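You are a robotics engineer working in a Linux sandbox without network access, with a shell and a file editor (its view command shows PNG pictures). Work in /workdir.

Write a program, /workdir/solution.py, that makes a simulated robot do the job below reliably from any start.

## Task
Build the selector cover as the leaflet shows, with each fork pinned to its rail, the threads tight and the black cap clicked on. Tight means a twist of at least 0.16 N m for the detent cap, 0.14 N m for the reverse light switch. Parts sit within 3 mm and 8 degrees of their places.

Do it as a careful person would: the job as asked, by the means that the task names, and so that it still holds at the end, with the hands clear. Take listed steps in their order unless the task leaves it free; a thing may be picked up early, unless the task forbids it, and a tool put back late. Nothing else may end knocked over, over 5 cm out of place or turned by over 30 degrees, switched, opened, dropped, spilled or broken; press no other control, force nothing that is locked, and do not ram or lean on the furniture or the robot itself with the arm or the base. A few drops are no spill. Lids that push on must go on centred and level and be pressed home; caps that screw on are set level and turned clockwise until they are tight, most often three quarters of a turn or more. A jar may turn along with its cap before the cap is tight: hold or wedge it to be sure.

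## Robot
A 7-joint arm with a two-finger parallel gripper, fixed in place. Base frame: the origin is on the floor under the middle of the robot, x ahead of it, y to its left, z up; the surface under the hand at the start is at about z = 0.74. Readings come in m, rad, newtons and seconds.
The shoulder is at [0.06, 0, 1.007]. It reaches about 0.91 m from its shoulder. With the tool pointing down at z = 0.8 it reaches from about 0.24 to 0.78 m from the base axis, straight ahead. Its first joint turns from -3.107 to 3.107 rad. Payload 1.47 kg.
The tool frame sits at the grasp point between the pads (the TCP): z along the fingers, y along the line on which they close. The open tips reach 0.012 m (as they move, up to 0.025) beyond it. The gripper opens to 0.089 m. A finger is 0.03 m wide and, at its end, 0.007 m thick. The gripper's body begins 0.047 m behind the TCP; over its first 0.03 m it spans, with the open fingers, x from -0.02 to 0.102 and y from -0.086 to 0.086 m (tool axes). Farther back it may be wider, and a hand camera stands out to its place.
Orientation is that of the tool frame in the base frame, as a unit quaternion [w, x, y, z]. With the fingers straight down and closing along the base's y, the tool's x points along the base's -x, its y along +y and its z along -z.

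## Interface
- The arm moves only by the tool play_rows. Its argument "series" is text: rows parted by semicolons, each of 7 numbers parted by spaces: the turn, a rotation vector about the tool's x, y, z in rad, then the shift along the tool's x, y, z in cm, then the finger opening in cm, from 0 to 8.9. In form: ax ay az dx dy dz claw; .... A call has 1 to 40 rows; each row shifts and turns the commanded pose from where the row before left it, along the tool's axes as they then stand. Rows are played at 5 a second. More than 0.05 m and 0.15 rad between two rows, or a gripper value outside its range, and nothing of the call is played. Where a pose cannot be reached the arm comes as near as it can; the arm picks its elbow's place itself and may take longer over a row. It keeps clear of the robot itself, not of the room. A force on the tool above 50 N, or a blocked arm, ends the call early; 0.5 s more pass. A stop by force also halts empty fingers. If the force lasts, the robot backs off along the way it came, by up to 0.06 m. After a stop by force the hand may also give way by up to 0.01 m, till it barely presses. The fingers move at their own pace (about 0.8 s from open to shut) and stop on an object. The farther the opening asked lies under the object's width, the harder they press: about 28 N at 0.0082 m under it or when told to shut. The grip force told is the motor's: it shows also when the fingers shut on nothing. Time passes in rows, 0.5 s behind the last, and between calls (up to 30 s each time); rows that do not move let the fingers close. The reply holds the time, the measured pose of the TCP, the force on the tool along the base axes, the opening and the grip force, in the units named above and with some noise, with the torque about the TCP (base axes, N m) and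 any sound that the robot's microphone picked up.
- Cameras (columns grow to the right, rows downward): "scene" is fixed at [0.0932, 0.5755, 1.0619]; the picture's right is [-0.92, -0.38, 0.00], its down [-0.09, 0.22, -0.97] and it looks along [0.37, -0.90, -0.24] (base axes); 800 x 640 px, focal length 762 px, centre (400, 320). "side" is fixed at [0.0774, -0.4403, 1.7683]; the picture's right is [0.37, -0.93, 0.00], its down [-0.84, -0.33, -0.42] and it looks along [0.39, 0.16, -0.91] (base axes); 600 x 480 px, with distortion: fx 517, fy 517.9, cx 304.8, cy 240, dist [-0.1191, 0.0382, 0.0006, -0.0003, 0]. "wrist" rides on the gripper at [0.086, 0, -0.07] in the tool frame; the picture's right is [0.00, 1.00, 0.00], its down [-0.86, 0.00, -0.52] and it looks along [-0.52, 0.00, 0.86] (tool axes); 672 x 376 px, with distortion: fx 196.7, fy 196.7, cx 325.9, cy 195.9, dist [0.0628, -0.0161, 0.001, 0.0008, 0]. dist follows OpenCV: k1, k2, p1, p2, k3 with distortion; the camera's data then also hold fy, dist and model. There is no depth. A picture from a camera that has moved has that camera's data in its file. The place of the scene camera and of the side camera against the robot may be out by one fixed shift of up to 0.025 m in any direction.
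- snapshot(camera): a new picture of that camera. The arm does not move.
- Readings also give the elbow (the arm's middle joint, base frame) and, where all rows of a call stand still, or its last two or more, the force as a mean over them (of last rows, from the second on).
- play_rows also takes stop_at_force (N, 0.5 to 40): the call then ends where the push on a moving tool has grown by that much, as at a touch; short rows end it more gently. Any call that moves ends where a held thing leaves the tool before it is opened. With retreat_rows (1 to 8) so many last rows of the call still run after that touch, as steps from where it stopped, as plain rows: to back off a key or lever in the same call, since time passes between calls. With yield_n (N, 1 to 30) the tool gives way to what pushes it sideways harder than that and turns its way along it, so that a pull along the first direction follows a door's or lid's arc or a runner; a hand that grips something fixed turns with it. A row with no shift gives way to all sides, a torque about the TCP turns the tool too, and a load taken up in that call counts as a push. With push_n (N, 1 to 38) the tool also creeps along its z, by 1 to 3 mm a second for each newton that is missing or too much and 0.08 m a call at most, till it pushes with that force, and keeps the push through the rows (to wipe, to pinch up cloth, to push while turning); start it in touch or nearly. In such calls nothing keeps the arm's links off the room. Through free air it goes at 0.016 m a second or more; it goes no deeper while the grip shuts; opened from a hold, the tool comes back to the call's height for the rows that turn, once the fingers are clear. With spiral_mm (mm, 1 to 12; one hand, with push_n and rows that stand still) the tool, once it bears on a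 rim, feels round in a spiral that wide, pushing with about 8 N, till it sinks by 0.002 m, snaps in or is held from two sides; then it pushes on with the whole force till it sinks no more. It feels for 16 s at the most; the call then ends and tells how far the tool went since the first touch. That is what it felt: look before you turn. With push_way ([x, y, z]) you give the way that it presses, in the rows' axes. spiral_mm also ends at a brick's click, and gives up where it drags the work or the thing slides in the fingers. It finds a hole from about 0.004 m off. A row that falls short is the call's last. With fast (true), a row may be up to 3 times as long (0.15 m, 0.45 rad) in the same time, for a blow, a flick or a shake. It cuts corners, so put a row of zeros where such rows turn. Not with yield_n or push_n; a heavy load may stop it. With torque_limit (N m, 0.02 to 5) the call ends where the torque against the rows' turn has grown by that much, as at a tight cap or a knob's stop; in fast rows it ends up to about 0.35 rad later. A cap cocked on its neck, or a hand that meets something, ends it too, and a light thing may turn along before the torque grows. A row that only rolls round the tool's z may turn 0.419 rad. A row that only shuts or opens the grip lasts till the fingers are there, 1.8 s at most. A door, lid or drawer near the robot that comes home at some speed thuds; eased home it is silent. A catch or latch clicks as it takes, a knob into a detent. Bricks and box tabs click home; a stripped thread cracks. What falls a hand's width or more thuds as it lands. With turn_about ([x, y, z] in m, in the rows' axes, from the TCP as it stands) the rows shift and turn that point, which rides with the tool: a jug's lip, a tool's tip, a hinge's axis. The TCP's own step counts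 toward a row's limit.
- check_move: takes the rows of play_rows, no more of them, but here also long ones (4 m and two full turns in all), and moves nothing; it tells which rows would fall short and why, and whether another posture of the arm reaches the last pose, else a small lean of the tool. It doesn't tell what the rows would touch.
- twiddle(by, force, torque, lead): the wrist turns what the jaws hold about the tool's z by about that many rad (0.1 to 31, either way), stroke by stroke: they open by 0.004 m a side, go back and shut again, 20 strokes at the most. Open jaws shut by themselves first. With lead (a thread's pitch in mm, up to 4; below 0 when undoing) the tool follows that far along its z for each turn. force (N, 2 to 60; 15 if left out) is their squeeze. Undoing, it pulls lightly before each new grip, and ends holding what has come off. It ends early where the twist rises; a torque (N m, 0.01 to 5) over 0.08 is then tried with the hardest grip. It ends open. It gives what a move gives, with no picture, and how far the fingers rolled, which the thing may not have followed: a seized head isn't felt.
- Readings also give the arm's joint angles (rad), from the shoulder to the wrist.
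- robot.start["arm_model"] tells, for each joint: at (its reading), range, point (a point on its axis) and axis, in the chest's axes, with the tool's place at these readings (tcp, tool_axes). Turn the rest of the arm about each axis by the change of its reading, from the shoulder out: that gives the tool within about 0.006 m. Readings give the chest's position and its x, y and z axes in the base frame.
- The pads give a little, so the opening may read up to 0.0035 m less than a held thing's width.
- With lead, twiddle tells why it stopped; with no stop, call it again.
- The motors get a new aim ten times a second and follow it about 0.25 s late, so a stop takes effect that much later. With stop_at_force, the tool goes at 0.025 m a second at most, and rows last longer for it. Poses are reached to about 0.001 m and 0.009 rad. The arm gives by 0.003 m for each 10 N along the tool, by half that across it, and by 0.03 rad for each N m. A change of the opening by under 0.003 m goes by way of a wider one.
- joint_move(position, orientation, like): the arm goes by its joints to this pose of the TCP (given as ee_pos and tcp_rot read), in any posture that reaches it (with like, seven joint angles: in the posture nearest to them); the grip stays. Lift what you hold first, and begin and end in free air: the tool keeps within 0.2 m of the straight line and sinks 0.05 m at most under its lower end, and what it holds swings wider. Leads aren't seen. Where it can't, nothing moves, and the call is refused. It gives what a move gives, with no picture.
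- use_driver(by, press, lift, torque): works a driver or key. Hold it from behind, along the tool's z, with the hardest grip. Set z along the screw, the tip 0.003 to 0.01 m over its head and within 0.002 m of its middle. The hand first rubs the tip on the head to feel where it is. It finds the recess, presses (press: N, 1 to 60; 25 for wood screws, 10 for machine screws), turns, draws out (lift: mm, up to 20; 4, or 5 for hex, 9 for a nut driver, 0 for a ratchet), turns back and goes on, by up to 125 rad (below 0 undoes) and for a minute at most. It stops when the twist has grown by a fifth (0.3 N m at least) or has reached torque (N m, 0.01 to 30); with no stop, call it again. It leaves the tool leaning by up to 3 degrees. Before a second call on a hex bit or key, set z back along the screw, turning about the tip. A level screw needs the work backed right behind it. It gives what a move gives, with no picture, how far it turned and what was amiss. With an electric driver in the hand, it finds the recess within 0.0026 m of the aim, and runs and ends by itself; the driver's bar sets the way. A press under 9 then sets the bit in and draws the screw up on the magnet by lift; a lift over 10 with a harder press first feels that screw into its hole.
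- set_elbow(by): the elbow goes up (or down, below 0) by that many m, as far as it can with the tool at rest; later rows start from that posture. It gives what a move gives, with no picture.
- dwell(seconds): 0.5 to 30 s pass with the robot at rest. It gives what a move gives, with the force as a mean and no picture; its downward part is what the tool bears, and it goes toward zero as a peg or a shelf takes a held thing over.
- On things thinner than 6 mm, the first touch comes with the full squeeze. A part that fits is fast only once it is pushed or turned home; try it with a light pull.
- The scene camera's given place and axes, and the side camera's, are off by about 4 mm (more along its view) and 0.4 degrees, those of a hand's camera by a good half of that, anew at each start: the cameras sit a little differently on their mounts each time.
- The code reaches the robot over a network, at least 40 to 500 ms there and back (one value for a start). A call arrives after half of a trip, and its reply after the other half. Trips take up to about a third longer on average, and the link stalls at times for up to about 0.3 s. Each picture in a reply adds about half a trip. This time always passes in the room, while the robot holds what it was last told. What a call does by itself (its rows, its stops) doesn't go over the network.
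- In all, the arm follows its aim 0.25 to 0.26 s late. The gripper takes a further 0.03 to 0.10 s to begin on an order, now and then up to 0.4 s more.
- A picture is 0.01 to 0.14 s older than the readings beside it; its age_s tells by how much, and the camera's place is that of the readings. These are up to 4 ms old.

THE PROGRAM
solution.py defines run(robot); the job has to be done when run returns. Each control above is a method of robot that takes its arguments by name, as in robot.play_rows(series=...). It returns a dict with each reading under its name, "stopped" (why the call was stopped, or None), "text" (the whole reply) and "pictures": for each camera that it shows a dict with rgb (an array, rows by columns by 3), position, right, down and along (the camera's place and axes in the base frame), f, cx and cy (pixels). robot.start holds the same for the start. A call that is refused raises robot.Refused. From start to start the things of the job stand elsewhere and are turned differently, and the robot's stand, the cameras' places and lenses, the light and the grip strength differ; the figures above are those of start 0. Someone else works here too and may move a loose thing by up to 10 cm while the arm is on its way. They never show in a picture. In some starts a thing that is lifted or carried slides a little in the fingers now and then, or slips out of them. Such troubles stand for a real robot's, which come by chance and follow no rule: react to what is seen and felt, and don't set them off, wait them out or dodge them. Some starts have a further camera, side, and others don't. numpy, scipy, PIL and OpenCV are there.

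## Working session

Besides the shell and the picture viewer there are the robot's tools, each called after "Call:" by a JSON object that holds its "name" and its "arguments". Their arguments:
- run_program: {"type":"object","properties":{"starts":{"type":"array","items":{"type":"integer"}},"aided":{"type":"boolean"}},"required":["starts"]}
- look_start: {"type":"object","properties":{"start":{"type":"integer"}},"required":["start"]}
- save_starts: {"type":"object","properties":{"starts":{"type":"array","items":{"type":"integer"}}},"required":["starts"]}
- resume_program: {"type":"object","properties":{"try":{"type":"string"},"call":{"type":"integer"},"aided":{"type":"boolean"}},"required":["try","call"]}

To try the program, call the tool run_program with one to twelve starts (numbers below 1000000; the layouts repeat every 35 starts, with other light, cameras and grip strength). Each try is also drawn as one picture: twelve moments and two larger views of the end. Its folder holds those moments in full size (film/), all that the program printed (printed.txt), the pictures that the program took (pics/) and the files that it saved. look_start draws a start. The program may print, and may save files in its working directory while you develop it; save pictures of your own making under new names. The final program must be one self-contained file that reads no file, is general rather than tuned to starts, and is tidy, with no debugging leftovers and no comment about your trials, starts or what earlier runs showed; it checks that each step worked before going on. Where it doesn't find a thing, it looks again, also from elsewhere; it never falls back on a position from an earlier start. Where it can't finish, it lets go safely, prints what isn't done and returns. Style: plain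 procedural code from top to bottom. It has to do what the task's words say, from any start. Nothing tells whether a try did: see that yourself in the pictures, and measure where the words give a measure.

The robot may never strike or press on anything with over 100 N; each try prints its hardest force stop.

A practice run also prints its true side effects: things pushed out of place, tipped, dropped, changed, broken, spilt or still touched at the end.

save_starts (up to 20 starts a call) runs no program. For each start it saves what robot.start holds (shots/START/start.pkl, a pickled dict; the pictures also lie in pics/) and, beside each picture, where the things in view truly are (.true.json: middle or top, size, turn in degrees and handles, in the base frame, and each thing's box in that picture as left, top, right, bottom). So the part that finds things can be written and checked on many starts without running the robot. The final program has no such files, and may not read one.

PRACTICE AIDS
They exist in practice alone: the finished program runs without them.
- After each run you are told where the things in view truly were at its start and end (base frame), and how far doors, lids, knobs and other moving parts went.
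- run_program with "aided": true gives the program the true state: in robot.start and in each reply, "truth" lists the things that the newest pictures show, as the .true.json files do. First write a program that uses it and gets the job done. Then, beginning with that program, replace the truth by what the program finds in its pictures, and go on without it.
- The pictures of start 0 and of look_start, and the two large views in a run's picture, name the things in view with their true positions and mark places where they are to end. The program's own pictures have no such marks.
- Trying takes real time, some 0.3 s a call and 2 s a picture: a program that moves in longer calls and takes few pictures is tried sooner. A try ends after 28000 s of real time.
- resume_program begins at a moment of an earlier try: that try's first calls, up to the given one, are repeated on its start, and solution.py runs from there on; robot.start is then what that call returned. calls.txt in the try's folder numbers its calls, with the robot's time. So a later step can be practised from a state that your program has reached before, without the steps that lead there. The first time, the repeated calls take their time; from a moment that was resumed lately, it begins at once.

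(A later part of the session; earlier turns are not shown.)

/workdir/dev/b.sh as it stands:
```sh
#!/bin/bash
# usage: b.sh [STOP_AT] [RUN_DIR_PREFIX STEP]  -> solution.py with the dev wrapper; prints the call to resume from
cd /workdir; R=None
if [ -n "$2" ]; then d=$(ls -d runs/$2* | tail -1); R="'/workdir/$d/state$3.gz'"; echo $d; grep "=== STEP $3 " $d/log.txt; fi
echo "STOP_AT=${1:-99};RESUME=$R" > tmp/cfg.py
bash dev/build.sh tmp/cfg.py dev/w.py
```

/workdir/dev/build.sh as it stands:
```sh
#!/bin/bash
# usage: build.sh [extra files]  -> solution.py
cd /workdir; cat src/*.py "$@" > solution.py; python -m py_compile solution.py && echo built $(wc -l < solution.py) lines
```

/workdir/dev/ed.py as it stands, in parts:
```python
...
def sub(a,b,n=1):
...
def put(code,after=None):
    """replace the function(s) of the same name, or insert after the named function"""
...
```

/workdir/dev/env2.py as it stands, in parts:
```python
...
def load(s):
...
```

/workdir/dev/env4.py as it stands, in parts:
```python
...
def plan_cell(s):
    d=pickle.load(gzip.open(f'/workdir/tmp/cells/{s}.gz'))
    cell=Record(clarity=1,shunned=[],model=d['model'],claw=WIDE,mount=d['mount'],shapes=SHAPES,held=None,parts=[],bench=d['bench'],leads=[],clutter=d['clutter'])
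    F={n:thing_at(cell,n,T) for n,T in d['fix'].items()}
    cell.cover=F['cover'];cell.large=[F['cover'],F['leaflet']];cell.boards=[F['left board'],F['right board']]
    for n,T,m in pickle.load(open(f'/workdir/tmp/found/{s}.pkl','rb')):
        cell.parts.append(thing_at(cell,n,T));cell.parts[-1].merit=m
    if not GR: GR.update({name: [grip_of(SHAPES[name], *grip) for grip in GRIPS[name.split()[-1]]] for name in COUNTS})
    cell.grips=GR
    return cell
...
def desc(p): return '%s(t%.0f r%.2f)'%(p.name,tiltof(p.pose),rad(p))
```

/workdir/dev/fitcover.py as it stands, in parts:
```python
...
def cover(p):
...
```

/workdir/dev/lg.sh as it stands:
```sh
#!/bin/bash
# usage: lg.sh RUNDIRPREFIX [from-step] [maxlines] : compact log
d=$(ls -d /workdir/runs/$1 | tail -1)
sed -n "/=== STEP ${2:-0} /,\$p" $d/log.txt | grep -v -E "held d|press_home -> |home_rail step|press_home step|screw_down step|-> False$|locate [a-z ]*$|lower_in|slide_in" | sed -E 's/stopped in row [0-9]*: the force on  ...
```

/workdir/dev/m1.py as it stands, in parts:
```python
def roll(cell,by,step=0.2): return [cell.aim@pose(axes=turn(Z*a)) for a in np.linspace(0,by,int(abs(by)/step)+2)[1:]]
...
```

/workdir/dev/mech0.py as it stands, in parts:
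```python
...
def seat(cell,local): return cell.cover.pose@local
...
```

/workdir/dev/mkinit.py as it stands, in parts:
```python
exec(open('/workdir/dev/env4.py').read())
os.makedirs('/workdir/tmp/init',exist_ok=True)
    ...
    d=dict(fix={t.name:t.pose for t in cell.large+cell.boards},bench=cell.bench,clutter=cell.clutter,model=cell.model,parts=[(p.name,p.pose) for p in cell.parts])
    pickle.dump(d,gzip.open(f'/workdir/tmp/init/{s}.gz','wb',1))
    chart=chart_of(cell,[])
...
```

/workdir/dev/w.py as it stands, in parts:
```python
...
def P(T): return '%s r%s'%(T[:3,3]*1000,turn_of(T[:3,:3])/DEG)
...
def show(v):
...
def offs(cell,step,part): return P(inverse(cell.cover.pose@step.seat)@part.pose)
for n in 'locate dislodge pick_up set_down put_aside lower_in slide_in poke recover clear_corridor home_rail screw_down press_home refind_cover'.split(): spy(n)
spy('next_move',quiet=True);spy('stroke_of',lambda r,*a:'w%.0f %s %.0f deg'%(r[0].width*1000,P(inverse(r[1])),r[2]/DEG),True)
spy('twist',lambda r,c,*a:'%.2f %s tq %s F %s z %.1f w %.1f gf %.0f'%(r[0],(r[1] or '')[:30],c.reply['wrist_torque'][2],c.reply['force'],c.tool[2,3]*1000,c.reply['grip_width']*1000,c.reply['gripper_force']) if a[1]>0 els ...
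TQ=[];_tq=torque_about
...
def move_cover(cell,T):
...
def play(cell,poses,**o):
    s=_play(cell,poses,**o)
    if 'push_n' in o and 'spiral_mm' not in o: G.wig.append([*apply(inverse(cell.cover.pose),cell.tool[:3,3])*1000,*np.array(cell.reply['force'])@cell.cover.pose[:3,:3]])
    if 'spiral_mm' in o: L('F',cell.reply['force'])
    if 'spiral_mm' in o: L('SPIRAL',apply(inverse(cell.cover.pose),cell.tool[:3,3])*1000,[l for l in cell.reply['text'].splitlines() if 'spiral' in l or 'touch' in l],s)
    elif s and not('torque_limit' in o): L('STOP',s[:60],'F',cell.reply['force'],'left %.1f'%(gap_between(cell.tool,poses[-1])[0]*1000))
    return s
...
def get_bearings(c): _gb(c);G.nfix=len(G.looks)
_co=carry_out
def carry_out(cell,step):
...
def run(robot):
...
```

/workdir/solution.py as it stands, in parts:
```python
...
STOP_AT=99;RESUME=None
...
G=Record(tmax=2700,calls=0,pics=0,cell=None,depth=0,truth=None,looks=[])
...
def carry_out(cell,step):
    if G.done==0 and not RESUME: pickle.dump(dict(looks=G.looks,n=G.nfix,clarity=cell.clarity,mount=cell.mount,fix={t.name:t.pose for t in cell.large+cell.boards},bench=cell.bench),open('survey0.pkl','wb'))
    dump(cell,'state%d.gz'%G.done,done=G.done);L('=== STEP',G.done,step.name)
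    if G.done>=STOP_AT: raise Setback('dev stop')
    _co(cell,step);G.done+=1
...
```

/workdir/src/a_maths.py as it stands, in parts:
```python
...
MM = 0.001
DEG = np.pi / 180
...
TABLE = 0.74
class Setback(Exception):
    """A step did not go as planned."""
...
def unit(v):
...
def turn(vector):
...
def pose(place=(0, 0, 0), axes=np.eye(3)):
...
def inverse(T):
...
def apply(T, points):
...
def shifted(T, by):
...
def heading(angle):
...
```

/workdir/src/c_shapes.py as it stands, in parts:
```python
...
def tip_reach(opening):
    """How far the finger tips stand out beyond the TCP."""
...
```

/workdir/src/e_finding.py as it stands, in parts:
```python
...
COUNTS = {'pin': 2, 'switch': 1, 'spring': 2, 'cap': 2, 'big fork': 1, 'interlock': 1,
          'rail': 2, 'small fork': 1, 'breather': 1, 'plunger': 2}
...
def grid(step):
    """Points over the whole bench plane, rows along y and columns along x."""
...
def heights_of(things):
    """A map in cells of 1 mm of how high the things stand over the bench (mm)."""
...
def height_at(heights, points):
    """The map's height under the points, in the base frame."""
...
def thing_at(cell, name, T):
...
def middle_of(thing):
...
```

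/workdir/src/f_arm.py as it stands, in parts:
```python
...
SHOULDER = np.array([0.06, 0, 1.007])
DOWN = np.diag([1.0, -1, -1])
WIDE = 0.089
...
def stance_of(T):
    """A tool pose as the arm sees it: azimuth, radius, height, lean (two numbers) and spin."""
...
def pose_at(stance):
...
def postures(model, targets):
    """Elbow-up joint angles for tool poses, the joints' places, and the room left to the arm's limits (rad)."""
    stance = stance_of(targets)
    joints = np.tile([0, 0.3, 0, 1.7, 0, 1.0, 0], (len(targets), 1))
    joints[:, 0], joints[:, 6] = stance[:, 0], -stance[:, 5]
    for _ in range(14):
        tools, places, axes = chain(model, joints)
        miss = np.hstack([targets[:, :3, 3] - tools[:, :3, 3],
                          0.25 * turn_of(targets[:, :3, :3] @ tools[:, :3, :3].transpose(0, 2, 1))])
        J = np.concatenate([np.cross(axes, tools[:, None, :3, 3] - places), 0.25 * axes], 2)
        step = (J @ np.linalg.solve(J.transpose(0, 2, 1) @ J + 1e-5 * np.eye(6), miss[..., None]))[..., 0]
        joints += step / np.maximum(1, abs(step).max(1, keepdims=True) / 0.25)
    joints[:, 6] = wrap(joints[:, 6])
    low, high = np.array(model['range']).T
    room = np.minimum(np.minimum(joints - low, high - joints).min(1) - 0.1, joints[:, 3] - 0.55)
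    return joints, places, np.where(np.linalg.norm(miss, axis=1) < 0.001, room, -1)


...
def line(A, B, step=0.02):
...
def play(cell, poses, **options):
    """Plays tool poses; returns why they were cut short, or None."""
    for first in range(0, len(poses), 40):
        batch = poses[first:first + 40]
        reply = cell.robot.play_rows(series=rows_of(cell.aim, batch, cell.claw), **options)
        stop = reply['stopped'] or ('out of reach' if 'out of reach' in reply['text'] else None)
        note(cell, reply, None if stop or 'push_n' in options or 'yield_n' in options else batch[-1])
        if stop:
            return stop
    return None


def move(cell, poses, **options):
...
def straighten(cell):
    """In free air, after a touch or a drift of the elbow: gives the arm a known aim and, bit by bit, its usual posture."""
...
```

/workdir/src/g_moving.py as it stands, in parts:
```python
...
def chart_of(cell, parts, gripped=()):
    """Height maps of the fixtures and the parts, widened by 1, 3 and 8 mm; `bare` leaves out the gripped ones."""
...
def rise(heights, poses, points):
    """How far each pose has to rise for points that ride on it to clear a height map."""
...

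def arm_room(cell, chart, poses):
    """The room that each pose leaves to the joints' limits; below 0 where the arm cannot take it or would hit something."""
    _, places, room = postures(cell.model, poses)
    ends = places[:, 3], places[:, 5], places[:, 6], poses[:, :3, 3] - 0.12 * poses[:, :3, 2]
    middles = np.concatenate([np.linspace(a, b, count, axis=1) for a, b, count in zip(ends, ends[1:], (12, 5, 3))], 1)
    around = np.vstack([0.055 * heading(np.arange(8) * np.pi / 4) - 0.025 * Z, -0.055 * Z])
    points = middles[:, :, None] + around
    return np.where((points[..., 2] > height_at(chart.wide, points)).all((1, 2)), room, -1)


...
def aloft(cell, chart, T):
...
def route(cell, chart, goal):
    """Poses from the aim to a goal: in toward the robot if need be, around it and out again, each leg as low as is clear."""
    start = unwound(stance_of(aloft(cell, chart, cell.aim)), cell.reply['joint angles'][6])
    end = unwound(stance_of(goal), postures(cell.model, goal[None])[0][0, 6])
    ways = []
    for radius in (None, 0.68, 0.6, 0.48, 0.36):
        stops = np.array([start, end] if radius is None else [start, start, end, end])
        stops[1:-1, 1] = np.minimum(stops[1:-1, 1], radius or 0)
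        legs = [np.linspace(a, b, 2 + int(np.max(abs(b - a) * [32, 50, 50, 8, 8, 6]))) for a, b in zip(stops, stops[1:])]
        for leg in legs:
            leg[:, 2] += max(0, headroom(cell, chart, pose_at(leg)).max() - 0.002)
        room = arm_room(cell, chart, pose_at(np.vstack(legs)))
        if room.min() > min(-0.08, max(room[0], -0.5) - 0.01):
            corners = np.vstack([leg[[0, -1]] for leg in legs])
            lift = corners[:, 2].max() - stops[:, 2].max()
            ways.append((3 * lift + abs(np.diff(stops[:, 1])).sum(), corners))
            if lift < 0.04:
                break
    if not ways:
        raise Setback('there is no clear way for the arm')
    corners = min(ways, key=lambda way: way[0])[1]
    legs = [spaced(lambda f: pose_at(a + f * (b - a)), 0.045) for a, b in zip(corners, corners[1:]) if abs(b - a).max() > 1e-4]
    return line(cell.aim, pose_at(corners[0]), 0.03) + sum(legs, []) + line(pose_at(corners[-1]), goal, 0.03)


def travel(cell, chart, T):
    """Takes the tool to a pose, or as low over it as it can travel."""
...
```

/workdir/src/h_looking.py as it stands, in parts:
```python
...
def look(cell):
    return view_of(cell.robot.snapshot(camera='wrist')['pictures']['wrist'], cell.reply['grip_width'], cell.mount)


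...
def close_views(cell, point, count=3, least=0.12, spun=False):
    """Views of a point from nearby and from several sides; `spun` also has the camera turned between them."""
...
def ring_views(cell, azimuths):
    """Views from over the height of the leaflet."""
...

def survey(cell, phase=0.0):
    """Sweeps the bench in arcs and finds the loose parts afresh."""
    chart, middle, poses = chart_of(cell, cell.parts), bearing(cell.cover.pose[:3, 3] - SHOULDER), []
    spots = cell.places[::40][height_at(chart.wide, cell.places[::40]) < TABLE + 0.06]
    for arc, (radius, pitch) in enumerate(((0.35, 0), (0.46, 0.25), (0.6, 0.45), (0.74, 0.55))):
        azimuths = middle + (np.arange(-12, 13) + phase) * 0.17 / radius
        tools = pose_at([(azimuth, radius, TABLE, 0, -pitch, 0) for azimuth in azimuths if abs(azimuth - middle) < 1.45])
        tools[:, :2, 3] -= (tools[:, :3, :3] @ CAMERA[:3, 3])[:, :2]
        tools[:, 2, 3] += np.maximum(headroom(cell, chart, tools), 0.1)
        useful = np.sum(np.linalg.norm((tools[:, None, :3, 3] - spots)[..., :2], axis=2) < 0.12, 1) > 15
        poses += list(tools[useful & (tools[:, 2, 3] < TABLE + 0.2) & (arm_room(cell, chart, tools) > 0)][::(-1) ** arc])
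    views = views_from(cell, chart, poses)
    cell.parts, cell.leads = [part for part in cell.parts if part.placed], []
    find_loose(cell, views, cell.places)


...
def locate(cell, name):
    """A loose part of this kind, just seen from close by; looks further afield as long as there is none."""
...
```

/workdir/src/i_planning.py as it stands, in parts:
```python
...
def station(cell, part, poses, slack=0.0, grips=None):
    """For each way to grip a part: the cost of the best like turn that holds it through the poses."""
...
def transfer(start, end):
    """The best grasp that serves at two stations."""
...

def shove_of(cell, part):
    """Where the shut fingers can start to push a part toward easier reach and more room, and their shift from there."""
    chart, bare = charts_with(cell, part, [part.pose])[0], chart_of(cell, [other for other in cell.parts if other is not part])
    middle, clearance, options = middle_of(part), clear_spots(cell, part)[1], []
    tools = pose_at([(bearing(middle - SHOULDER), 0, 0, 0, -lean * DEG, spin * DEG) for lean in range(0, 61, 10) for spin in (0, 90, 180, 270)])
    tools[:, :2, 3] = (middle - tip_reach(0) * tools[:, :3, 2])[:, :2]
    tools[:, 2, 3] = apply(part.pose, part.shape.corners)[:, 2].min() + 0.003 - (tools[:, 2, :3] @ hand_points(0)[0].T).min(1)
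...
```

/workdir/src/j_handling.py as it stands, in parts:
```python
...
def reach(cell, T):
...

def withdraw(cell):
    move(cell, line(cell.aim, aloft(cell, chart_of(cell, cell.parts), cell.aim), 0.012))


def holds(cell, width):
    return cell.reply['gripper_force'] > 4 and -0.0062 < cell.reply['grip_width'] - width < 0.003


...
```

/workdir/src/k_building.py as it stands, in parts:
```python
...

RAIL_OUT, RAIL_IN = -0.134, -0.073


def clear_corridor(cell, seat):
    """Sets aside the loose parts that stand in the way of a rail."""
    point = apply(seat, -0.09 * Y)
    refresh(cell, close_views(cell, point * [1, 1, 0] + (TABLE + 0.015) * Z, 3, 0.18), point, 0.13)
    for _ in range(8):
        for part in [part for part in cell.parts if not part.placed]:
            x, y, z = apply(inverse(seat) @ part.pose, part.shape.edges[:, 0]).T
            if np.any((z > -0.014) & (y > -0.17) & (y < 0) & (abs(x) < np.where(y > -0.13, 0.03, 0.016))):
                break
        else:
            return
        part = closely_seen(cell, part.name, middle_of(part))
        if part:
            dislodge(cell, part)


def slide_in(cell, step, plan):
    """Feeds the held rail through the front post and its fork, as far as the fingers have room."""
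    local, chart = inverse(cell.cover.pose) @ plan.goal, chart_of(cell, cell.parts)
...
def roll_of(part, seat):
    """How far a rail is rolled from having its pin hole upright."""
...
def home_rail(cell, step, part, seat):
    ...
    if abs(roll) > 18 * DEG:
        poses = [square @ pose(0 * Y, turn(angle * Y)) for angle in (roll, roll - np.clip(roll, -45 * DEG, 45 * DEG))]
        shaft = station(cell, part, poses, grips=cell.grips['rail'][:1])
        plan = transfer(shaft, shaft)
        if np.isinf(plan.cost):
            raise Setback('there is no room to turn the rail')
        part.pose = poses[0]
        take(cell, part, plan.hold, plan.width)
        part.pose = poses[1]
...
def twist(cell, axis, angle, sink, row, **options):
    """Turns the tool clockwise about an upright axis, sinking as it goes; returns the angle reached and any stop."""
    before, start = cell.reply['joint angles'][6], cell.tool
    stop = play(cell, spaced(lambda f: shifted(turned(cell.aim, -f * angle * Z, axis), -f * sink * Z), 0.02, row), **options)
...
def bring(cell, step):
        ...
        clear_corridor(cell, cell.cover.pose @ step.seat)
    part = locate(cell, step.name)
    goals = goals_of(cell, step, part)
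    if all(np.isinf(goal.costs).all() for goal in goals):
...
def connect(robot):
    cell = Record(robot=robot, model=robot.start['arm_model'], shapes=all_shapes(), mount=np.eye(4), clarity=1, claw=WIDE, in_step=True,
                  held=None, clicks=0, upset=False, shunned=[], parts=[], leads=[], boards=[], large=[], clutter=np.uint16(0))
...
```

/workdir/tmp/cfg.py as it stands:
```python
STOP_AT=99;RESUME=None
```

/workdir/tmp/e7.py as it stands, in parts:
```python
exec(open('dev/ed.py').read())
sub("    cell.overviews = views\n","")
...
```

```bash
cd /workdir && cat > dev/sim.py <<'E'
# sim.py [-s SEED] [-p SLIP] [-v] layouts... : kinematic dry run with perfect perception
exec(open('/workdir/dev/env4.py').read())
import argparse,traceback,builtins
from scipy.spatial import ConvexHull
np.set_printoptions(precision=2,suppress=True,linewidth=200)
ap=argparse.ArgumentParser();ap.add_argument('-s',type=int,default=0);ap.add_argument('-p',type=float,default=0);ap.add_argument('-m',type=int,default=0);ap.add_argument('-v',action='store_true');ap.add_argument('L',type=int,nargs='*');A=ap.parse_args()
S=Record()
def say(*a):
    S.log.append(' '.join(map(str,a)))
    if A.v: builtins.print(S.calls,*a,flush=True)
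print=say
def rest_pose(shape,rng):
    hull=ConvexHull(shape.corners);com=shape.skin[:,0].mean(0);E=hull.equations;d=unit(rng.normal(size=3))
    for _ in range(50):
        k=np.argmin(np.where(E[:,:3]@d>1e-6,-(E[:,:3]@com+E[:,3])/np.maximum(E[:,:3]@d,1e-6),np.inf));n=E[k,:3]
        if n@d>1-1e-7: break
        d=n
    return turn(rng.uniform(0,7)*Z)@Rotation.align_vectors([-Z],[n])[0].as_matrix()
def scatter(cell,part,near,R,reach):
    chart=chart_of(cell,[p for p in cell.parts+S.lost if p is not part])
    for k in range(2000):
        xy=near+min(0.2,reach+k*0.0002)*np.sqrt(S.rng.uniform())*heading(S.rng.uniform(0,7))
        for level in (TABLE,TABLE+0.01):
            T=pose((xy-R@part.shape.middle)*[1,1,0]+(level-(part.shape.corners@R[2]).min())*Z,R)
            along,depth,_=apply(inverse(cell.bench),xy)
            if rise(chart.fine,T[None],part.shape.skin[:,0])[0]<0.0005 and abs(height_at(chart.fine,xy[None])[0]-level)<MM and 0.02<depth<0.48 and abs(along)<0.55 and np.linalg.norm((xy-SHOULDER)[:2])<0.84: return T
    raise Exception('no spot')
class Mock:
    class Refused(Exception): pass
    def __init__(s,model):
        s.model=model;s.T=pose_at([S.rng.uniform(-.5,.5),0.4,1.05,0,0,S.rng.uniform(2.6,3.7)]);s.w=WIDE;s.j=postures(model,s.T[None])[0][0];s.j[6]=np.clip(s.j[6],-3.05,3.05);s.turns=0
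        s.start=s.reply()|{'arm_model':model}
    def reply(s,stopped=None,text=''):
        S.calls+=1
        return {'t':0,'ee_pos':s.T[:3,3].tolist(),'tcp_rot':np.roll(Rotation.from_matrix(s.T[:3,:3]).as_quat(),1).tolist(),'joint angles':s.j.tolist(),'grip_width':s.w,'gripper_force':20,'force':[0,0,0],'wrist_torque':[0,0,0.25*S.shut],'stopped':stopped,'text':text}
    def dwell(s,seconds): return s.reply()
    def joint_move(s,position,orientation,like): s.j=np.array(like);s.j[6]=np.clip(s.j[6],-3.05,3.05);return s.reply()
    def play_rows(s,series,**o):
        rows=np.array([r.split() for r in series.split(';')],float);T=s.T;P=[]
        for r in rows:
            lim=3 if o.get('fast') else 1
            assert np.linalg.norm(r[3:6])<=5*lim and np.linalg.norm(r[:3])<=0.15*lim+1e-9,r
            T=T@pose(r[3:6]/100,turn(r[:3]));P.append(T)
        cell=S.cell;claw=rows[-1,6]/100
        S.shut=claw<s.w-0.004 or (S.shut and claw<s.w);s.w=claw+0.0085*(S.shut and claw>0)
        J,_,room=postures(s.model,np.array(P));J[:,6]=np.unwrap(np.append(s.j[6],J[:,6]))[1:]
        low,high=np.array(s.model['range']).T
        bad=(room==-1)|(abs(J[:,6])>3.3)|((J<low-0.1)|(J>high+0.1))[:,:6].any(1)
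        n=np.argmax(bad) if bad.any() else len(P);stop=None;text='out of reach' if bad.any() else ''
        if bad.any(): say('OOR',stance_of(P[n]),J[n],[f.name for f in traceback.extract_stack()][-6:-3])
        if 'torque_limit' in o:
            s.turns+=len(P)*0.14
            if s.turns>18: n=int(S.rng.integers(1,n+1)) if n else 0;stop='torque'
        if cell and cell.held and n>3 and not o and S.rng.uniform()<A.p*n/40:
            n=int(S.rng.integers(1,n));part=cell.held;part.pose=scatter(cell,part,P[n][:3,3],rest_pose(part.shape,S.rng),0.04);S.lost.append(part);S.gone=part
            stop=text='the held thing left the tool';say('SLIP',desc(part))
        if cell and cell.held and n and not stop:
            pts=np.concatenate([apply(T@cell.held.in_hand,cell.held.shape.edges[::7,0]) for T in P[:n:2]+[P[n-1]]])
            if (height_at(S.fixed,pts)>np.maximum(pts[:,2],TABLE+0.001)).any(): say('HIT',cell.held.name,[f.name for f in traceback.extract_stack()][-7:-3])
        if n: s.T=P[n-1];s.j=J[n-1]
        return s.reply(stop,text)
def look(cell): return None
def fit(cell,views,thing,*a,**k): return 0.7
def holds(cell,width): return not(cell.held and cell.held is S.gone)
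def track_cover(cell,views): pass
def refind_cover(cell): pass
def measure_held(cell):
    move(cell,line(cell.aim,aloft(cell,chart_of(cell,cell.parts),cell.aim@pose(np.array([12,12,0])*MM))));cell.held.pose=cell.tool@cell.held.in_hand;return []
def refresh(cell,views,point,radius):
    for p in [p for p in S.lost if np.linalg.norm((middle_of(p)-point)[:2])<radius+0.02]:
        S.lost=[q for q in S.lost if q is not p];cell.parts.append(thing_at(cell,p.name,p.pose));cell.parts[-1].merit=0.6
def find_loose(cell,views,places,fits=()): refresh(cell,views,SHOULDER,2)
def get_bearings(cell):
    straighten(cell);ring_views(cell,[0.3]);close_views(cell,apply(cell.cover.pose,0.04*Z),5,spun=True)
_survey=globals()['survey']
exec(''.join(__import__('re').findall(r'\ndef survey.*?\n\n\n',open('/workdir/src/h_looking.py').read(),16)).replace('def survey','def real_survey'))
def survey(cell,phase=0.0):
    S.lost+=[p for p in cell.parts if not p.placed];real_survey(cell,phase)
def inspect(cell,step,part):
    close_views(cell,part.pose[:3,3] if step.name=='rail' else middle_of(part),2);seat=cell.cover.pose@step.seat
    n=S.seen[id(step)]=S.seen.get(id(step),0)+1
    if step.name=='rail':
        off=inverse(seat)@part.pose;part.pose=seat@pose(off[1,3]*Y,turn(roll_of(part,seat)*Y))
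    else:
        high=(step.thread or 0.003*bool(step.press))*(n==1);part.pose=pose(seat[:3,3]+high*Z,turn(S.rng.uniform(0,7)*Z) if step.thread else seat[:3,:3]);cell.clicks=n>1
        if n==1: S.robot.turns=0
    return seat
def found_seated(cell,step): return None
_route=route
def route(cell,chart,goal):
    try: return _route(cell,chart,goal)
    except Setback: say('NOROUTE',stance_of(cell.aim),stance_of(goal),[f.name for f in traceback.extract_stack()][-4:-2]);raise
_connect=connect
def connect(robot):
    globals()['all_shapes']=lambda:SHAPES
    cell=_connect(robot);d=S.d;F={n:thing_at(cell,n,T) for n,T in d['fix'].items()}
    cell.cover=F['cover'];cell.large=[F['cover'],F['leaflet']];cell.boards=[F['left board'],F['right board']];cell.bench=d['bench'];cell.clutter=d['clutter'];cell.cover.lost=False
    pl=grid(3).reshape(-1,3);along,depth,_=apply(inverse(cell.bench),pl).T;cell.places=pl[(abs(along)<0.57)&(depth>-0.012)&(depth<0.52)]
    S.fixed=np.maximum(cell.clutter,heights_of([F['leaflet']]))
    S.lost=[thing_at(cell,n,T) for n,T in d['parts']]
    for n in COUNTS:
        for _ in range(COUNTS[n]-sum(p.name==n for p in S.lost)):
            p=thing_at(cell,n,np.eye(4));p.pose=scatter(cell,p,cell.boards[1].pose[:3,3],np.eye(3),0.1);S.lost.append(p)
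    for k in S.rng.permutation(len(S.lost))[:A.m]:
        p=S.lost[k];R=turn(S.rng.uniform(-1,1)*Z)@p.pose[:3,:3]
        if p.name not in('pin','plunger') or S.rng.uniform()<.5: p.pose=scatter(cell,p,middle_of(p),R if S.rng.uniform()<.6 else rest_pose(p.shape,S.rng),0.1)
    S.cell=cell;return cell
def spy(name,show=lambda r,*a:''):
    f=globals()[name]
    def g(*a,**k):
        S.count[name]=S.count.get(name,0)+1
        if A.v: builtins.print(S.calls,' ',name,show(*a))
        return f(*a,**k)
    globals()[name]=g
spy('pick_up',lambda c,p,plan:desc(p)+' c%.1f'%plan.cost);spy('dislodge',lambda c,p:desc(p));spy('carry_out',lambda c,s:s.name);spy('shove_of',lambda c,p:desc(p));spy('poke',lambda c,p,*a:desc(p))
for s in A.L:
    S.__dict__.update(log=[],calls=0,rng=np.random.default_rng(A.s*100+s),d=pickle.load(gzip.open(f'/workdir/tmp/init/{s}.gz')),cell=None,shut=False,seen={},gone=None,count={});t=time.time()
    S.robot=Mock(S.d['model'])
    try: run(S.robot)
    except Exception: say('CRASH',traceback.format_exc()[-700:])
    keys={}
    for l in S.log: keys.setdefault(l[:7] if l[:3] in('OOR','NOR') else l,[]).append(l)
    builtins.print(s,'FAIL' if any('Stopped' in l or 'CRASH' in l for l in S.log) else 'ok','calls',S.calls,'t %.0f'%(time.time()-t),{k:v for k,v in S.count.items() if k in('pick_up','dislodge','shove_of')},*['\n     %s x%d'%(v[0][:(900 if 'CRASH' in k else 150)],len(v)) for k,v in keys.items()],flush=True)
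E
cat > dev/sims.sh <<'E'
#!/bin/bash
# sims.sh "options" layouts... : two processes
o=$1;shift;cd /workdir;a=();b=();i=0
for s in "$@"; do if ((i++%2)); then a+=($s); else b+=($s); fi; done
OMP_NUM_THREADS=1 python dev/sim.py $o ${a[@]} > tmp/o1 2>&1 & OMP_NUM_THREADS=1 python dev/sim.py $o ${b[@]} > tmp/o2 2>&1; wait; cat tmp/o2 tmp/o1
E
bash dev/sims.sh "" 25 29 33 34
```

```text
25 FAIL calls 119 t 10 {'pick_up': 3} 
     rail: there is no room to turn the rail x10 
     Stopped: the rail could not be fitted. Not done: rail, rail, pin, pin, interlock, plunger, plunger, spring, spring, cap, cap, switch, breather. x1
33 FAIL calls 126 t 7 {'pick_up': 3} 
     HIT rail ['carry_out', 'bring', 'slide_in', 'reach'] x1 
     HIT rail ['g', 'carry_out', 'bring', 'slide_in'] x2 
     rail: there is no room to push the rail x10 
     Stopped: the rail could not be fitted. Not done: rail, rail, pin, pin, interlock, plunger, plunger, spring, spring, cap, cap, switch, breather. x1
29 ok calls 545 t 60 {'pick_up': 16}
34 FAIL calls 331 t 50 {'pick_up': 12, 'dislodge': 11, 'shove_of': 10} 
     spring: there is no way to grip the spring x10 
     Stopped: the spring could not be fitted. Not done: spring, cap, cap, switch, breather. x1
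```

```bash
cd /workdir && cat > tmp/e.py <<'E'
exec(open('dev/ed.py').read())
sub('''    """Elbow-up joint angles for tool poses, the joints' places, and the room left to the arm's limits (rad)."""''','''    """Elbow-up joint angles for tool poses, the joints' places, and the room that each joint has left to its limits (rad)."""''')
sub('''    room = np.minimum(np.minimum(joints - low, high - joints).min(1) - 0.1, joints[:, 3] - 0.55)
    return joints, places, np.where(np.linalg.norm(miss, axis=1) < 0.001, room, -1)''','''    low[3] = 0.45
    room = np.minimum(joints - low, high - joints) - 0.1
    return joints, places, np.where(np.linalg.norm(miss, axis=1, keepdims=True) < 0.001, room, -1)''')
sub('''def arm_room(cell, chart, poses):
    """The room that each pose leaves to the joints' limits; below 0 where the arm cannot take it or would hit something."""''','''def arm_room(cell, chart, poses, joints=7):
    """The room that each pose leaves to the limits of the first joints; -1 where the arm cannot take it or would hit something."""''')
sub('''.all((1, 2)), room, -1)''','''.all((1, 2)), room[:, :joints].min(1), -1)''')
sub('''        room = arm_room(cell, chart, pose_at(np.vstack(legs)))
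        if room.min() > min(-0.08, max(room[0], -0.5) - 0.01):''','''        room = arm_room(cell, chart, pose_at(np.vstack(legs)), 6)
        if room[np.argmax(room > -0.08):].min() > -0.08:''')
put('''def withdraw(cell):
    """Lifts the hand clear; at the end of the arm's reach it draws the hand in as well."""
    for _ in range(5):
        if not play(cell, line(cell.aim, aloft(cell, chart_of(cell, cell.parts), cell.aim), 0.012)):
            return
        move(cell, [shifted(cell.aim, 0.015 * unit(SHOULDER - cell.aim[:3, 3]))])
    raise Setback('the hand cannot be lifted clear')''')
sub('''        poses = [square @ pose(0 * Y, turn(angle * Y)) for angle in (roll, roll - np.clip(roll, -45 * DEG, 45 * DEG))]
        shaft = station(cell, part, poses, grips=cell.grips['rail'][:1])
        plan = transfer(shaft, shaft)
        if np.isinf(plan.cost):
            raise Setback('there is no room to turn the rail')
''','''        for most in (45, 30, 15):
            poses = [square @ pose(0 * Y, turn(angle * Y)) for angle in (roll, roll - np.clip(roll, -most * DEG, most * DEG))]
            shaft = station(cell, part, poses, grips=cell.grips['rail'][:2])
            plan = transfer(shaft, shaft)
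            if np.isfinite(plan.cost):
                break
        else:
            raise Setback('there is no room to turn the rail')
''')
E
python tmp/e.py; sed -i 's/bad=(room==-1)/bad=(room[:,0]==-1)/' dev/sim.py; python dev/sim.py -v 34 | grep -A8 "carry_out spring" | head -30
```

```text
243   carry_out spring
246   pick_up spring(t0 r0.56) c0.2
259   poke spring(t0 r0.54)
266   carry_out spring
269   pick_up spring(t99 r0.25) c8.0
283   dislodge spring(t90 r0.55)
283   shove_of spring(t90 r0.55)
283 spring: there is no way to grip the spring
288   dislodge spring(t90 r0.55)
288   shove_of spring(t90 r0.55)
288 spring: there is no way to grip the spring
293   dislodge spring(t90 r0.55)
```

```bash
cd /workdir && python - <<'E'
s=open('dev/sim.py').read()
s=s.replace("def found_seated(","""_feel=feel
def feel(cell,by,force,step=0.0012): return _feel(cell,by*(0.66 if force==2.5 else 1),force,step)
_sd=set_down
def set_down(cell,plan):
    part=cell.held;_sd(cell,plan);part.pose=plan.goal
    if not plan.end and part.name!='rail': part.pose=scatter(cell,part,middle_of(part),rest_pose(part.shape,S.rng),0.01)
def found_seated(""")
open('dev/sim.py','w').write(s)
E
bash dev/sims.sh "" 25 34
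```

```text
25 ok calls 547 t 49 {'pick_up': 16, 'dislodge': 1}
34 ok calls 524 t 65 {'pick_up': 18, 'dislodge': 1}
```

```bash
cd /workdir && cat > tmp/e.py <<'E'
exec(open('dev/ed.py').read())
sub('''RAIL_OUT, RAIL_IN = -0.134, -0.073

''','''RAIL_OUT, RAIL_IN = -0.134, -0.073


def make_room(cell):
    """Pushes the empty cover on by its rear posts, as far as the leaflet or the clutter would be in the rails' way."""
    chart, way, lengths = chart_of(cell, []), cell.cover.pose[:3, 1], np.arange(0, 0.1, 0.002)
    heads = np.array([(x, -0.087 + RAIL_OUT, 0.031) for x in (-0.044, -0.024, 0.024, 0.044)])
    length = lengths[np.argmax(rise(chart.wide, shifted(cell.cover.pose, np.outer(lengths, way)), heads) < 0)]
    if length:
        cell.claw = 0.06
        tools = cell.cover.pose @ pose((0, 0.016, 0.037 + tip_reach(cell.claw)), turn(np.outer((90, 270), DEG * Z)) @ DOWN)
        T = tools[arm_room(cell, chart, tools).argmax()]
        travel(cell, chart_of(cell, cell.parts), T)
        reach(cell, T)
        feel(cell, (length + 0.01) * way, 25, 0.004)
        move_cover(cell, shifted(cell.cover.pose, cell.tool[:3, 3] - T[:3, 3] - 0.006 * way))
        move(cell, line(cell.aim, shifted(cell.aim, -0.006 * way)))
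        withdraw(cell)
        refind_cover(cell)

''')
sub('''    part = locate(cell, step.name)
    goals =''','''    elif not any(part.placed for part in cell.parts):
        make_room(cell)
    part = locate(cell, step.name)
    goals =''')
sub("for n in 'locate dislodge","for n in 'make_room locate dislodge")
E
python tmp/e.py; sed -i 's/^def refind_cover(cell): pass/def refind_cover(cell): say("COVER",cell.cover.pose[:3,3]*1000)/' dev/sim.py; python dev/sim.py 33; bash dev/b.sh 4 031_start68 0
```

```text
33 ok calls 537 t 51 {'pick_up': 16} 
     COVER [485.04 314.23 740.  ] x1
runs/031_start68
96 130 34  === STEP 0 big fork
built 2267 lines
```

```bash
cd /workdir; (nice bash dev/sims.sh "" $(seq 0 34) > tmp/s0.txt 2>&1 &) ; sleep 3; echo started
```

```text
started
```

Call:
{"name": "resume_program", "arguments": {"try": "runs/031_start68", "call": 96, "aided": true}}

```text
start 68: the program ran to its end; ended at 1036 s after 591 calls; force stops 0; side effects: none; picture: runs/033_start68/film.png
truly, at the start (base frame, m): selector cover middle [0.535, 0.345, 0.771], turned 121.0 degrees; big shift fork middle [0.433, 0.195, 0.771], turned -84.0 degrees; selector rail middle [0.13, 0.545, 0.754], turned 41.0 degrees; fork pin middle [0.312, 0.493, 0.756], turned 67.0 degrees; detent plunger middle [0.161, 0.337, 0.759], turned -93.0 degrees; detent spring middle [0.105, 0.376, 0.748], turned -71.0 degrees; small shift fork middle [0.415, 0.075, 0.768], turned 15.0 degrees; selector rail middle [0.631, -0.116, 0.748], turned 99.0 degrees; fork pin middle [0.549, 0.02, 0.756], turned -140.0 degrees; detent plunger middle [0.479, 0.137, 0.759], turned -51.0 degrees; detent spring middle [0.686, 0.259, 0.748], turned 50.0 degrees; interlock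 plunger middle [0.243, 0.496, 0.757], turned -60.0 degrees; detent cap middle [0.322, 0.565, 0.759], turned 24.0 degrees; detent cap middle [0.492, 0.066, 0.769], turned -40.0 degrees; reverse light switch middle [0.4, 0.138, 0.76], turned -153.0 degrees; breather cap middle [0.686, 0.184, 0.747], turned 9.0 degrees
truly, at the end (base frame, m): selector cover middle [0.508, 0.328, 0.771], turned 122.0 degrees; big shift fork middle [0.535, 0.305, 0.799], turned 122.0 degrees; selector rail middle [0.534, 0.304, 0.78], turned 122.0 degrees; fork pin middle [0.312, 0.493, 0.757], turned 67.0 degrees; detent plunger middle [0.161, 0.337, 0.759], turned -93.0 degrees; detent spring middle [0.105, 0.376, 0.748], turned -71.0 degrees; small shift fork middle [0.5, 0.363, 0.796], turned 122.0 degrees; selector rail middle [0.499, 0.362, 0.78], turned 122.0 degrees; fork pin middle [0.549, 0.02, 0.756], turned -140.0 degrees; detent plunger middle [0.479, 0.137, 0.759], turned -51.0 degrees; detent spring middle [0.686, 0.259, 0.748], turned 50.0 degrees; interlock plunger middle [0.243, 0.496, 0.757], turned -60.0 degrees; detent cap middle [0.322, 0.565, 0.759], turned 24.0 degrees; detent cap middle [0.492, 0.066, 0.769], turned -40.0 degrees; reverse light switch middle [0.4, 0.138, 0.76], turned -153.0 degrees; breather cap middle [0.686, 0.184, 0.747], turned 9.0 degrees
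Stopped: dev stop. Not done: pin, pin, interlock, plunger, plunger, spring, spring, cap, cap, switch, breather.
```

```bash
cd /workdir; bash dev/lg.sh 033_start68 0 200 | grep -v -E "locate|next_move|shut_on|^[0-9 ]*feel" | head -90
```

```text
96 130 1 === STEP 0 big fork
96 130 1 make_room
100 141 1 STOP force F [-0.4, -0.5, 0.6] left 51.2
100 141 1 cover moved [0.28 7.39 4.36] r[0 -0 -0.]
102 143 2 refind_cover
110 153 4 cover moved [-0.36 4.27 -4.36] r[-0 -0 -0.02]
122 168 7 pick_up
131 184 8 HEARD ['stopped in row 22: the held thing left the tool; the commanded pose is now the measured one']
131 189 8 PRINT big fork: the big fork slipped out of the fingers
131 189 8 recover
143 202 11 make_room
149 215 11 STOP force F [0.9, 0.5, 0.1] left 43.6
149 215 11 cover moved [0.15 3.99 4.36] r[-0 0 -0.]
151 217 11 refind_cover
159 226 14 cover moved [-0.19 3.78 -4.36] r[0 -0 0.1]
171 241 19 pick_up
179 260 19 set_down <plan c10.2 lift 0.0 hold [-14.9 0 30.61] r[0 135 0.]>
189 275 19 STOP force F [-0.9, 0.1, -0.4] left 4.0
191 278 19 make_room
199 291 19 STOP force F [0.2, 0.3, -0.4] left 29.0
199 291 19 cover moved [0.27 8.74 4.86] r[-0 -0 -0.]
201 293 19 refind_cover
209 303 23 cover moved [-0.42 2.58 -4.86] r[0 -0 0.08]
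224 324 23 pick_up
238 349 24 STOP force F [-0.1, 2.3, 0.6] left 10.4
253 370 24 wiggle -> False n15 [[-34.4, -26.0, 68.3, 2.7, -3.1, 0.0]]
266 384 24 STOP force F [1.5, -0.3, 1.4] left 4.3
277 399 24 wiggle -> True n11 [[-33.1, -23.8, 67.8, -2.3, 3.9, 2.1]]
286 411 25 inspect -> [0.36 -0.28 0.19] r[0.12 -0.08 -0.03]
286 411 25 === STEP 1 small fork
294 420 26 pick_up
312 446 26 STOP force F [0.2, 0.4, 0.7] left 5.2
317 453 26 wiggle -> True n5 [[35.0, -26.7, 60.5, -2.0, -1.9, 3.1]]
318 455 26 STOP force F [1.6, 0.0, 0.5] left 2.4
326 464 26 inspect -> [0.41 0.6 0.49] r[0.48 0.16 0.06]
326 464 27 === STEP 2 rail
326 464 27 clear_corridor [579 332 780.] tilt 0
340 481 29 pick_up
363 524 30 inspect -> [0.33 -59.23 -0.75] r[0.66 -0.1 0.24]
363 524 30 poke <rail [629 363 779.] tilt 1 m0.57> [650.3 375.85 774.97] [-852.25 -523.13 -0 ] 0.0592 7
369 540 30 STOP force F [0.7, 0.0, -0.3] left 10.3
371 542 30 poke -> 0.0010
377 549 31 inspect -> [-0.11 -0.67 -0.15] r[-0.37 1.26 0.27]
377 549 31 home_rail -> True
377 549 31 === STEP 3 rail
377 549 31 clear_corridor [543 389 780.] tilt 0
389 566 32 pick_up
411 599 33 STOP force F [-0.5, 0.3, -2.2] left 20.8
411 599 33 PRINT rail: the hand met something on its way down
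411 599 33 recover
412 600 33 put_aside
412 600 33 set_down <plan c1.3 lift 0.6 hold [4.04 -0.09 32.62] r[-35.48 -34.52 84.65]>
424 618 34 STOP force F [-0.8, -0.2, -0.1] left 2.8
426 621 34 clear_corridor [543 390 780.] tilt 0
445 646 36 pick_up
459 672 37 STOP force F [0.0, 0.7, -2.4] left 16.9
459 672 37 PRINT rail: the hand met something on its way down
459 672 37 recover
460 673 37 put_aside
460 673 37 set_down <plan c0.1 lift 0.0 hold [28.05 -0.01 29.19] r[-11.08 -13.04 89.59]>
470 688 38 STOP force F [0.0, -0.8, 0.0] left 1.6
472 691 38 clear_corridor [543 389 780.] tilt 0
489 713 42 pick_up
503 743 43 STOP force F [-0.2, 0.0, -2.3] left 7.1
503 743 43 PRINT rail: the hand met something on its way down
503 743 43 recover
504 744 43 put_aside
504 744 43 set_down <plan c0.5 lift 0.0 hold [36.59 -0.27 46.88] r[-23.27 -24.41 87.67]>
516 760 43 STOP force F [1.0, -0.6, 1.5] left 3.1
518 762 43 clear_corridor [543 390 780.] tilt 0
536 786 46 pick_up
543 802 46 HEARD ['stopped in row 1: the held thing left the tool; the commanded pose is now the measured one']
543 802 46 PRINT rail: the rail slipped out of the fingers
543 802 46 recover
555 816 49 clear_corridor [543 390 780.] tilt 0
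567 835 50 pick_up
579 861 51 cover moved [-0.45 0.24 -0 ] r[0 0 0.02]
584 870 51 STOP force F [-0.6, -0.3, -1.5] left 5.0
584 870 51 PRINT rail: the hand met something on its way down
584 870 51 recover
585 872 51 put_aside
585 872 51 set_down <plan c0.0 lift 0.0 hold [-52.27 0.04 21.33] r[-70.16 -70.34 -68.79]>
597 891 52 STOP force F [0.4, -0.1, 0.0] left 5.1
599 894 52 clear_corridor [543 389 780.] tilt 0
618 918 56 pick_up
630 939 56 cover moved [0.28 -0.57 -0 ] r[-0 -0 0.05]
644 966 57 inspect -> [-0.27 -65.74 -1.66] r[1.25 -74.54 -1.54]
658 987 58 inspect -> [-0.65 -64.99 -3 ] r[2.07 -27.49 -1.2 ]
672 1006 59 inspect -> [-1.22 -63.64 -1.89] r[1.6 3.73 -0.88]
672 1006 59 poke <rail [598 422 778.] tilt 4 m0.63> [619.48 434.43 773.43] [-852.27 -523.11 0 ] 0.0636 7
```

```bash
cd /workdir && cat > tmp/e.py <<'E'
exec(open('dev/ed.py').read())
put('''def make_room(cell):
    """Pushes the empty cover on by its rear posts, as far as the leaflet or the clutter would be in the rails' way."""
    heads, lengths = np.array([(x, -0.087 + RAIL_OUT, 0.031) for x in (-0.044, -0.024, 0.024, 0.044)]), np.arange(0, 0.1, 0.002)
    for _ in range(3):
        chart, way = chart_of(cell, cell.parts), cell.cover.pose[:3, 1]
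        length = lengths[np.argmax(rise(chart_of(cell, []).near, shifted(cell.cover.pose, np.outer(lengths, way)), heads) < 0)]
        if not length:
            return
        cell.claw = 0.06
        tools = cell.cover.pose @ pose((0, 0.016, 0.037 + tip_reach(cell.claw)), turn(np.outer((90, 270), DEG * Z)) @ DOWN)
        T = tools[arm_room(cell, chart, tools).argmax()]
        travel(cell, chart, T)
        reach(cell, T)
        feel(cell, (length + 0.015) * way, 38, 0.002)
        move_cover(cell, shifted(cell.cover.pose, ((cell.tool[:3, 3] - T[:3, 3]) @ way - 0.005) * way))
        move(cell, line(cell.aim, shifted(cell.aim, -0.008 * way)))
        withdraw(cell)
        refind_cover(cell)''')
E
python tmp/e.py; cat tmp/s0.txt; bash dev/b.sh 0 031_start68 0; python - <<'E'
s=open('/workdir/solution.py').read()
s=s.replace("    if G.done>=STOP_AT: raise Setback('dev stop')","    if G.done>=STOP_AT: make_room(cell);raise Setback('dev stop')")
open('/workdir/solution.py','w').write(s)
E
```

```text
runs/031_start68
96 130 34  === STEP 0 big fork
built 2269 lines
```

Call:
{"name": "resume_program", "arguments": {"try": "runs/031_start68", "call": 96, "aided": true}}

```text
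start 68: the program ran to its end; ended at 167 s after 19 calls; force stops 0; side effects: none; picture: runs/034_start68/film.png
truly, at the start (base frame, m): selector cover middle [0.535, 0.345, 0.771], turned 121.0 degrees; big shift fork middle [0.433, 0.195, 0.771], turned -84.0 degrees; selector rail middle [0.13, 0.545, 0.754], turned 41.0 degrees; fork pin middle [0.312, 0.493, 0.756], turned 67.0 degrees; detent plunger middle [0.161, 0.337, 0.759], turned -93.0 degrees; detent spring middle [0.105, 0.376, 0.748], turned -71.0 degrees; small shift fork middle [0.415, 0.075, 0.768], turned 15.0 degrees; selector rail middle [0.631, -0.116, 0.748], turned 99.0 degrees; fork pin middle [0.549, 0.02, 0.756], turned -140.0 degrees; detent plunger middle [0.479, 0.137, 0.759], turned -51.0 degrees; detent spring middle [0.686, 0.259, 0.748], turned 50.0 degrees; interlock plunger middle [0.243, 0.496, 0.757], turned -60.0 degrees; detent cap middle [0.322, 0.565, 0.759], turned 24.0 degrees; detent cap middle [0.492, 0.066, 0.769], turned -40.0 degrees; reverse light switch middle [0.4, 0.138, 0.76], turned -153.0 degrees; breather cap middle [0.686, 0.184, 0.747], turned 9.0 degrees
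truly, at the end (base frame, m): selector cover middle [0.491, 0.318, 0.771], turned 121.0 degrees; big shift fork middle [0.433, 0.195, 0.771], turned -84.0 degrees; selector rail middle [0.13, 0.545, 0.754], turned 41.0 degrees; fork pin middle [0.312, 0.493, 0.756], turned 67.0 degrees; detent plunger middle [0.161, 0.337, 0.759], turned -93.0 degrees; detent spring middle [0.105, 0.376, 0.748], turned -71.0 degrees; small shift fork middle [0.415, 0.075, 0.768], turned 15.0 degrees; selector rail middle [0.631, -0.116, 0.748], turned 99.0 degrees; fork pin middle [0.549, 0.02, 0.756], turned -140.0 degrees; detent plunger middle [0.479, 0.137, 0.759], turned -51.0 degrees; detent spring middle [0.686, 0.259, 0.748], turned 50.0 degrees; interlock plunger middle [0.243, 0.496, 0.757], turned -60.0 degrees; detent cap middle [0.322, 0.565, 0.759], turned 24.0 degrees; detent cap middle [0.492, 0.066, 0.769], turned -40.0 degrees; reverse light switch middle [0.4, 0.138, 0.76], turned -153.0 degrees; breather cap middle [0.686, 0.184, 0.747], turned 9.0 degrees
Stopped: dev stop. Not done: big fork, small fork, rail, rail, pin, pin, interlock, plunger, plunger, spring, spring, cap, cap, switch, breather.
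```

```bash
cd /workdir && bash dev/lg.sh 034_start68 0 20; sed -i 's/(x, -0.087 + RAIL_OUT, 0.031)/(x, -0.112 + RAIL_OUT, 0.031)/' solution.py; cat tmp/o1 tmp/o2
```

```text
96 130 2 === STEP 0 big fork
96 130 2 make_room
100 147 2 feel -> False tool [-0.83 65.7 69 ] F [-0.41 -23.66 4.5 ]
100 147 2 cover moved [0 44.7 0 ] r[0 -0 -0.]
102 149 2 refind_cover
108 156 5 cover moved [-0.49 6.39 -0 ] r[-0 -0 -0.15]
114 166 6 PRINT Stopped: dev stop Not done: big fork, small fork, rail, rail, pin, pin, interlock, plunger, plunger, spring, spring, cap, ca
115 167 6 END mem 200.872
1 ok calls 526 t 42 {'pick_up': 16, 'dislodge': 1}
3 ok calls 556 t 49 {'pick_up': 17, 'dislodge': 1}
5 ok calls 544 t 36 {'pick_up': 15}
7 ok calls 545 t 52 {'pick_up': 17, 'dislodge': 2}
9 ok calls 544 t 67 {'pick_up': 16}
11 ok calls 514 t 47 {'pick_up': 15}
13 ok calls 625 t 97 {'pick_up': 23, 'dislodge': 2} 
     HIT rail ['carry_out', 'bring', 'g', 'pick_up'] x1 
     OOR [ 0.52  0.5   0.83 -0.33 -0.55 -1.94] [ 0.79  0.17 -0.27  2.39 -1.45  0.28  3.33] ['set_down', 'set_down', 'travel'] x3 
     pin: a move was cut short: out of reach x1 
     switch: the hand met something on its way down x1 
     switch: a move was cut short: out of reach x1
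15 ok calls 496 t 53 {'pick_up': 16}
17 ok calls 544 t 64 {'pick_up': 17}
19 ok calls 541 t 68 {'pick_up': 17, 'dislodge': 1}
21 ok calls 539 t 69 {'pick_up': 17, 'dislodge': 1}
23 ok calls 548 t 57 {'pick_up': 17, 'dislodge': 2}
25 ok calls 547 t 55 {'pick_up': 16, 'dislodge': 1}
27 ok calls 552 t 51 {'pick_up': 17, 'dislodge': 1}
29 ok calls 545 t 69 {'pick_up': 16}
31 ok calls 574 t 76 {'pick_up': 18, 'dislodge': 1}
33 ok calls 537 t 52 {'pick_up': 16} 
     COVER [485.04 314.23 740.  ] x1
0 ok calls 542 t 43 {'pick_up': 17, 'dislodge': 1}
2 ok calls 511 t 39 {'pick_up': 15} 
     OOR [ 0.5   0.71  0.9  -0.   -0.   -2.67] [ 0.5   1.14  0.    0.47 -0.    1.53  2.67] ['<module>', 'run'] x1
4 ok calls 551 t 50 {'pick_up': 17, 'dislodge': 1}
6 ok calls 561 t 57 {'pick_up': 17, 'dislodge': 1}
8 ok calls 559 t 65 {'pick_up': 18, 'dislodge': 1}
10 ok calls 605 t 66 {'pick_up': 19, 'dislodge': 4}
12 ok calls 553 t 62 {'pick_up': 18}
14 ok calls 606 t 66 {'pick_up': 21, 'dislodge': 1} 
     OOR [ 1.28  0.4   0.79 -0.06 -0.47  3.03] [ 1.28  0.15 -0.16  2.49 -2.21 -0.04 -0.96] ['pick_up', 'take', 'reach'] x2 
     big fork: the hand met something on its way down x2
16 ok calls 546 t 51 {'pick_up': 17}
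18 ok calls 516 t 44 {'pick_up': 15}
20 ok calls 529 t 54 {'pick_up': 16, 'dislodge': 1}
22 ok calls 547 t 77 {'pick_up': 17}
24 ok calls 541 t 67 {'pick_up': 17}
26 ok calls 526 t 60 {'pick_up': 17}
28 ok calls 541 t 50 {'pick_up': 17} 
     NOROUTE [ 0.07  0.77  0.83 -0.09 -0.27 -0.32] [0.37 0.69 0.87 0.23 0.13 2.08] ['slide_in', 'line_up'] x1 
     rail: there is no clear way for the arm x1
30 ok calls 540 t 59 {'pick_up': 17}
32 FAIL calls 203 t 29 {'pick_up': 6, 'dislodge': 11, 'shove_of': 10} 
     pin: there is no way to grip the pin x10 
     Stopped: the pin could not be fitted. Not done: pin, interlock, plunger, plunger, spring, spring, cap, cap, switch, breather. x1
34 ok calls 524 t 75 {'pick_up': 18, 'dislodge': 1}
```

Call:
{"name": "resume_program", "arguments": {"try": "runs/031_start68", "call": 96, "aided": true}}

```text
start 68: the program ran to its end; ended at 169 s after 19 calls; force stops 0; side effects: none; picture: runs/035_start68/film.png
truly, at the start (base frame, m): selector cover middle [0.535, 0.345, 0.771], turned 121.0 degrees; big shift fork middle [0.433, 0.195, 0.771], turned -84.0 degrees; selector rail middle [0.13, 0.545, 0.754], turned 41.0 degrees; fork pin middle [0.312, 0.493, 0.756], turned 67.0 degrees; detent plunger middle [0.161, 0.337, 0.759], turned -93.0 degrees; detent spring middle [0.105, 0.376, 0.748], turned -71.0 degrees; small shift fork middle [0.415, 0.075, 0.768], turned 15.0 degrees; selector rail middle [0.631, -0.116, 0.748], turned 99.0 degrees; fork pin middle [0.549, 0.02, 0.756], turned -140.0 degrees; detent plunger middle [0.479, 0.137, 0.759], turned -51.0 degrees; detent spring middle [0.686, 0.259, 0.748], turned 50.0 degrees; interlock plunger middle [0.243, 0.496, 0.757], turned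 -60.0 degrees; detent cap middle [0.322, 0.565, 0.759], turned 24.0 degrees; detent cap middle [0.492, 0.066, 0.769], turned -40.0 degrees; reverse light switch middle [0.4, 0.138, 0.76], turned -153.0 degrees; breather cap middle [0.686, 0.184, 0.747], turned 9.0 degrees
truly, at the end (base frame, m): selector cover middle [0.471, 0.306, 0.771], turned 121.0 degrees; big shift fork middle [0.428, 0.191, 0.771], turned -80.0 degrees; selector rail middle [0.13, 0.545, 0.754], turned 41.0 degrees; fork pin middle [0.312, 0.493, 0.756], turned 67.0 degrees; detent plunger middle [0.161, 0.337, 0.759], turned -93.0 degrees; detent spring middle [0.105, 0.376, 0.748], turned -71.0 degrees; small shift fork middle [0.415, 0.075, 0.768], turned 15.0 degrees; selector rail middle [0.631, -0.116, 0.748], turned 99.0 degrees; fork pin middle [0.549, 0.02, 0.756], turned -140.0 degrees; detent plunger middle [0.479, 0.137, 0.759], turned -51.0 degrees; detent spring middle [0.686, 0.259, 0.748], turned 50.0 degrees; interlock plunger middle [0.243, 0.496, 0.757], turned -60.0 degrees; detent cap middle [0.322, 0.565, 0.759], turned 24.0 degrees; detent cap middle [0.492, 0.066, 0.769], turned -40.0 degrees; reverse light switch middle [0.4, 0.138, 0.76], turned -153.0 degrees; breather cap middle [0.686, 0.184, 0.747], turned 9.0 degrees
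Stopped: dev stop. Not done: big fork, small fork, rail, rail, pin, pin, interlock, plunger, plunger, spring, spring, cap, cap, switch, breather.
```

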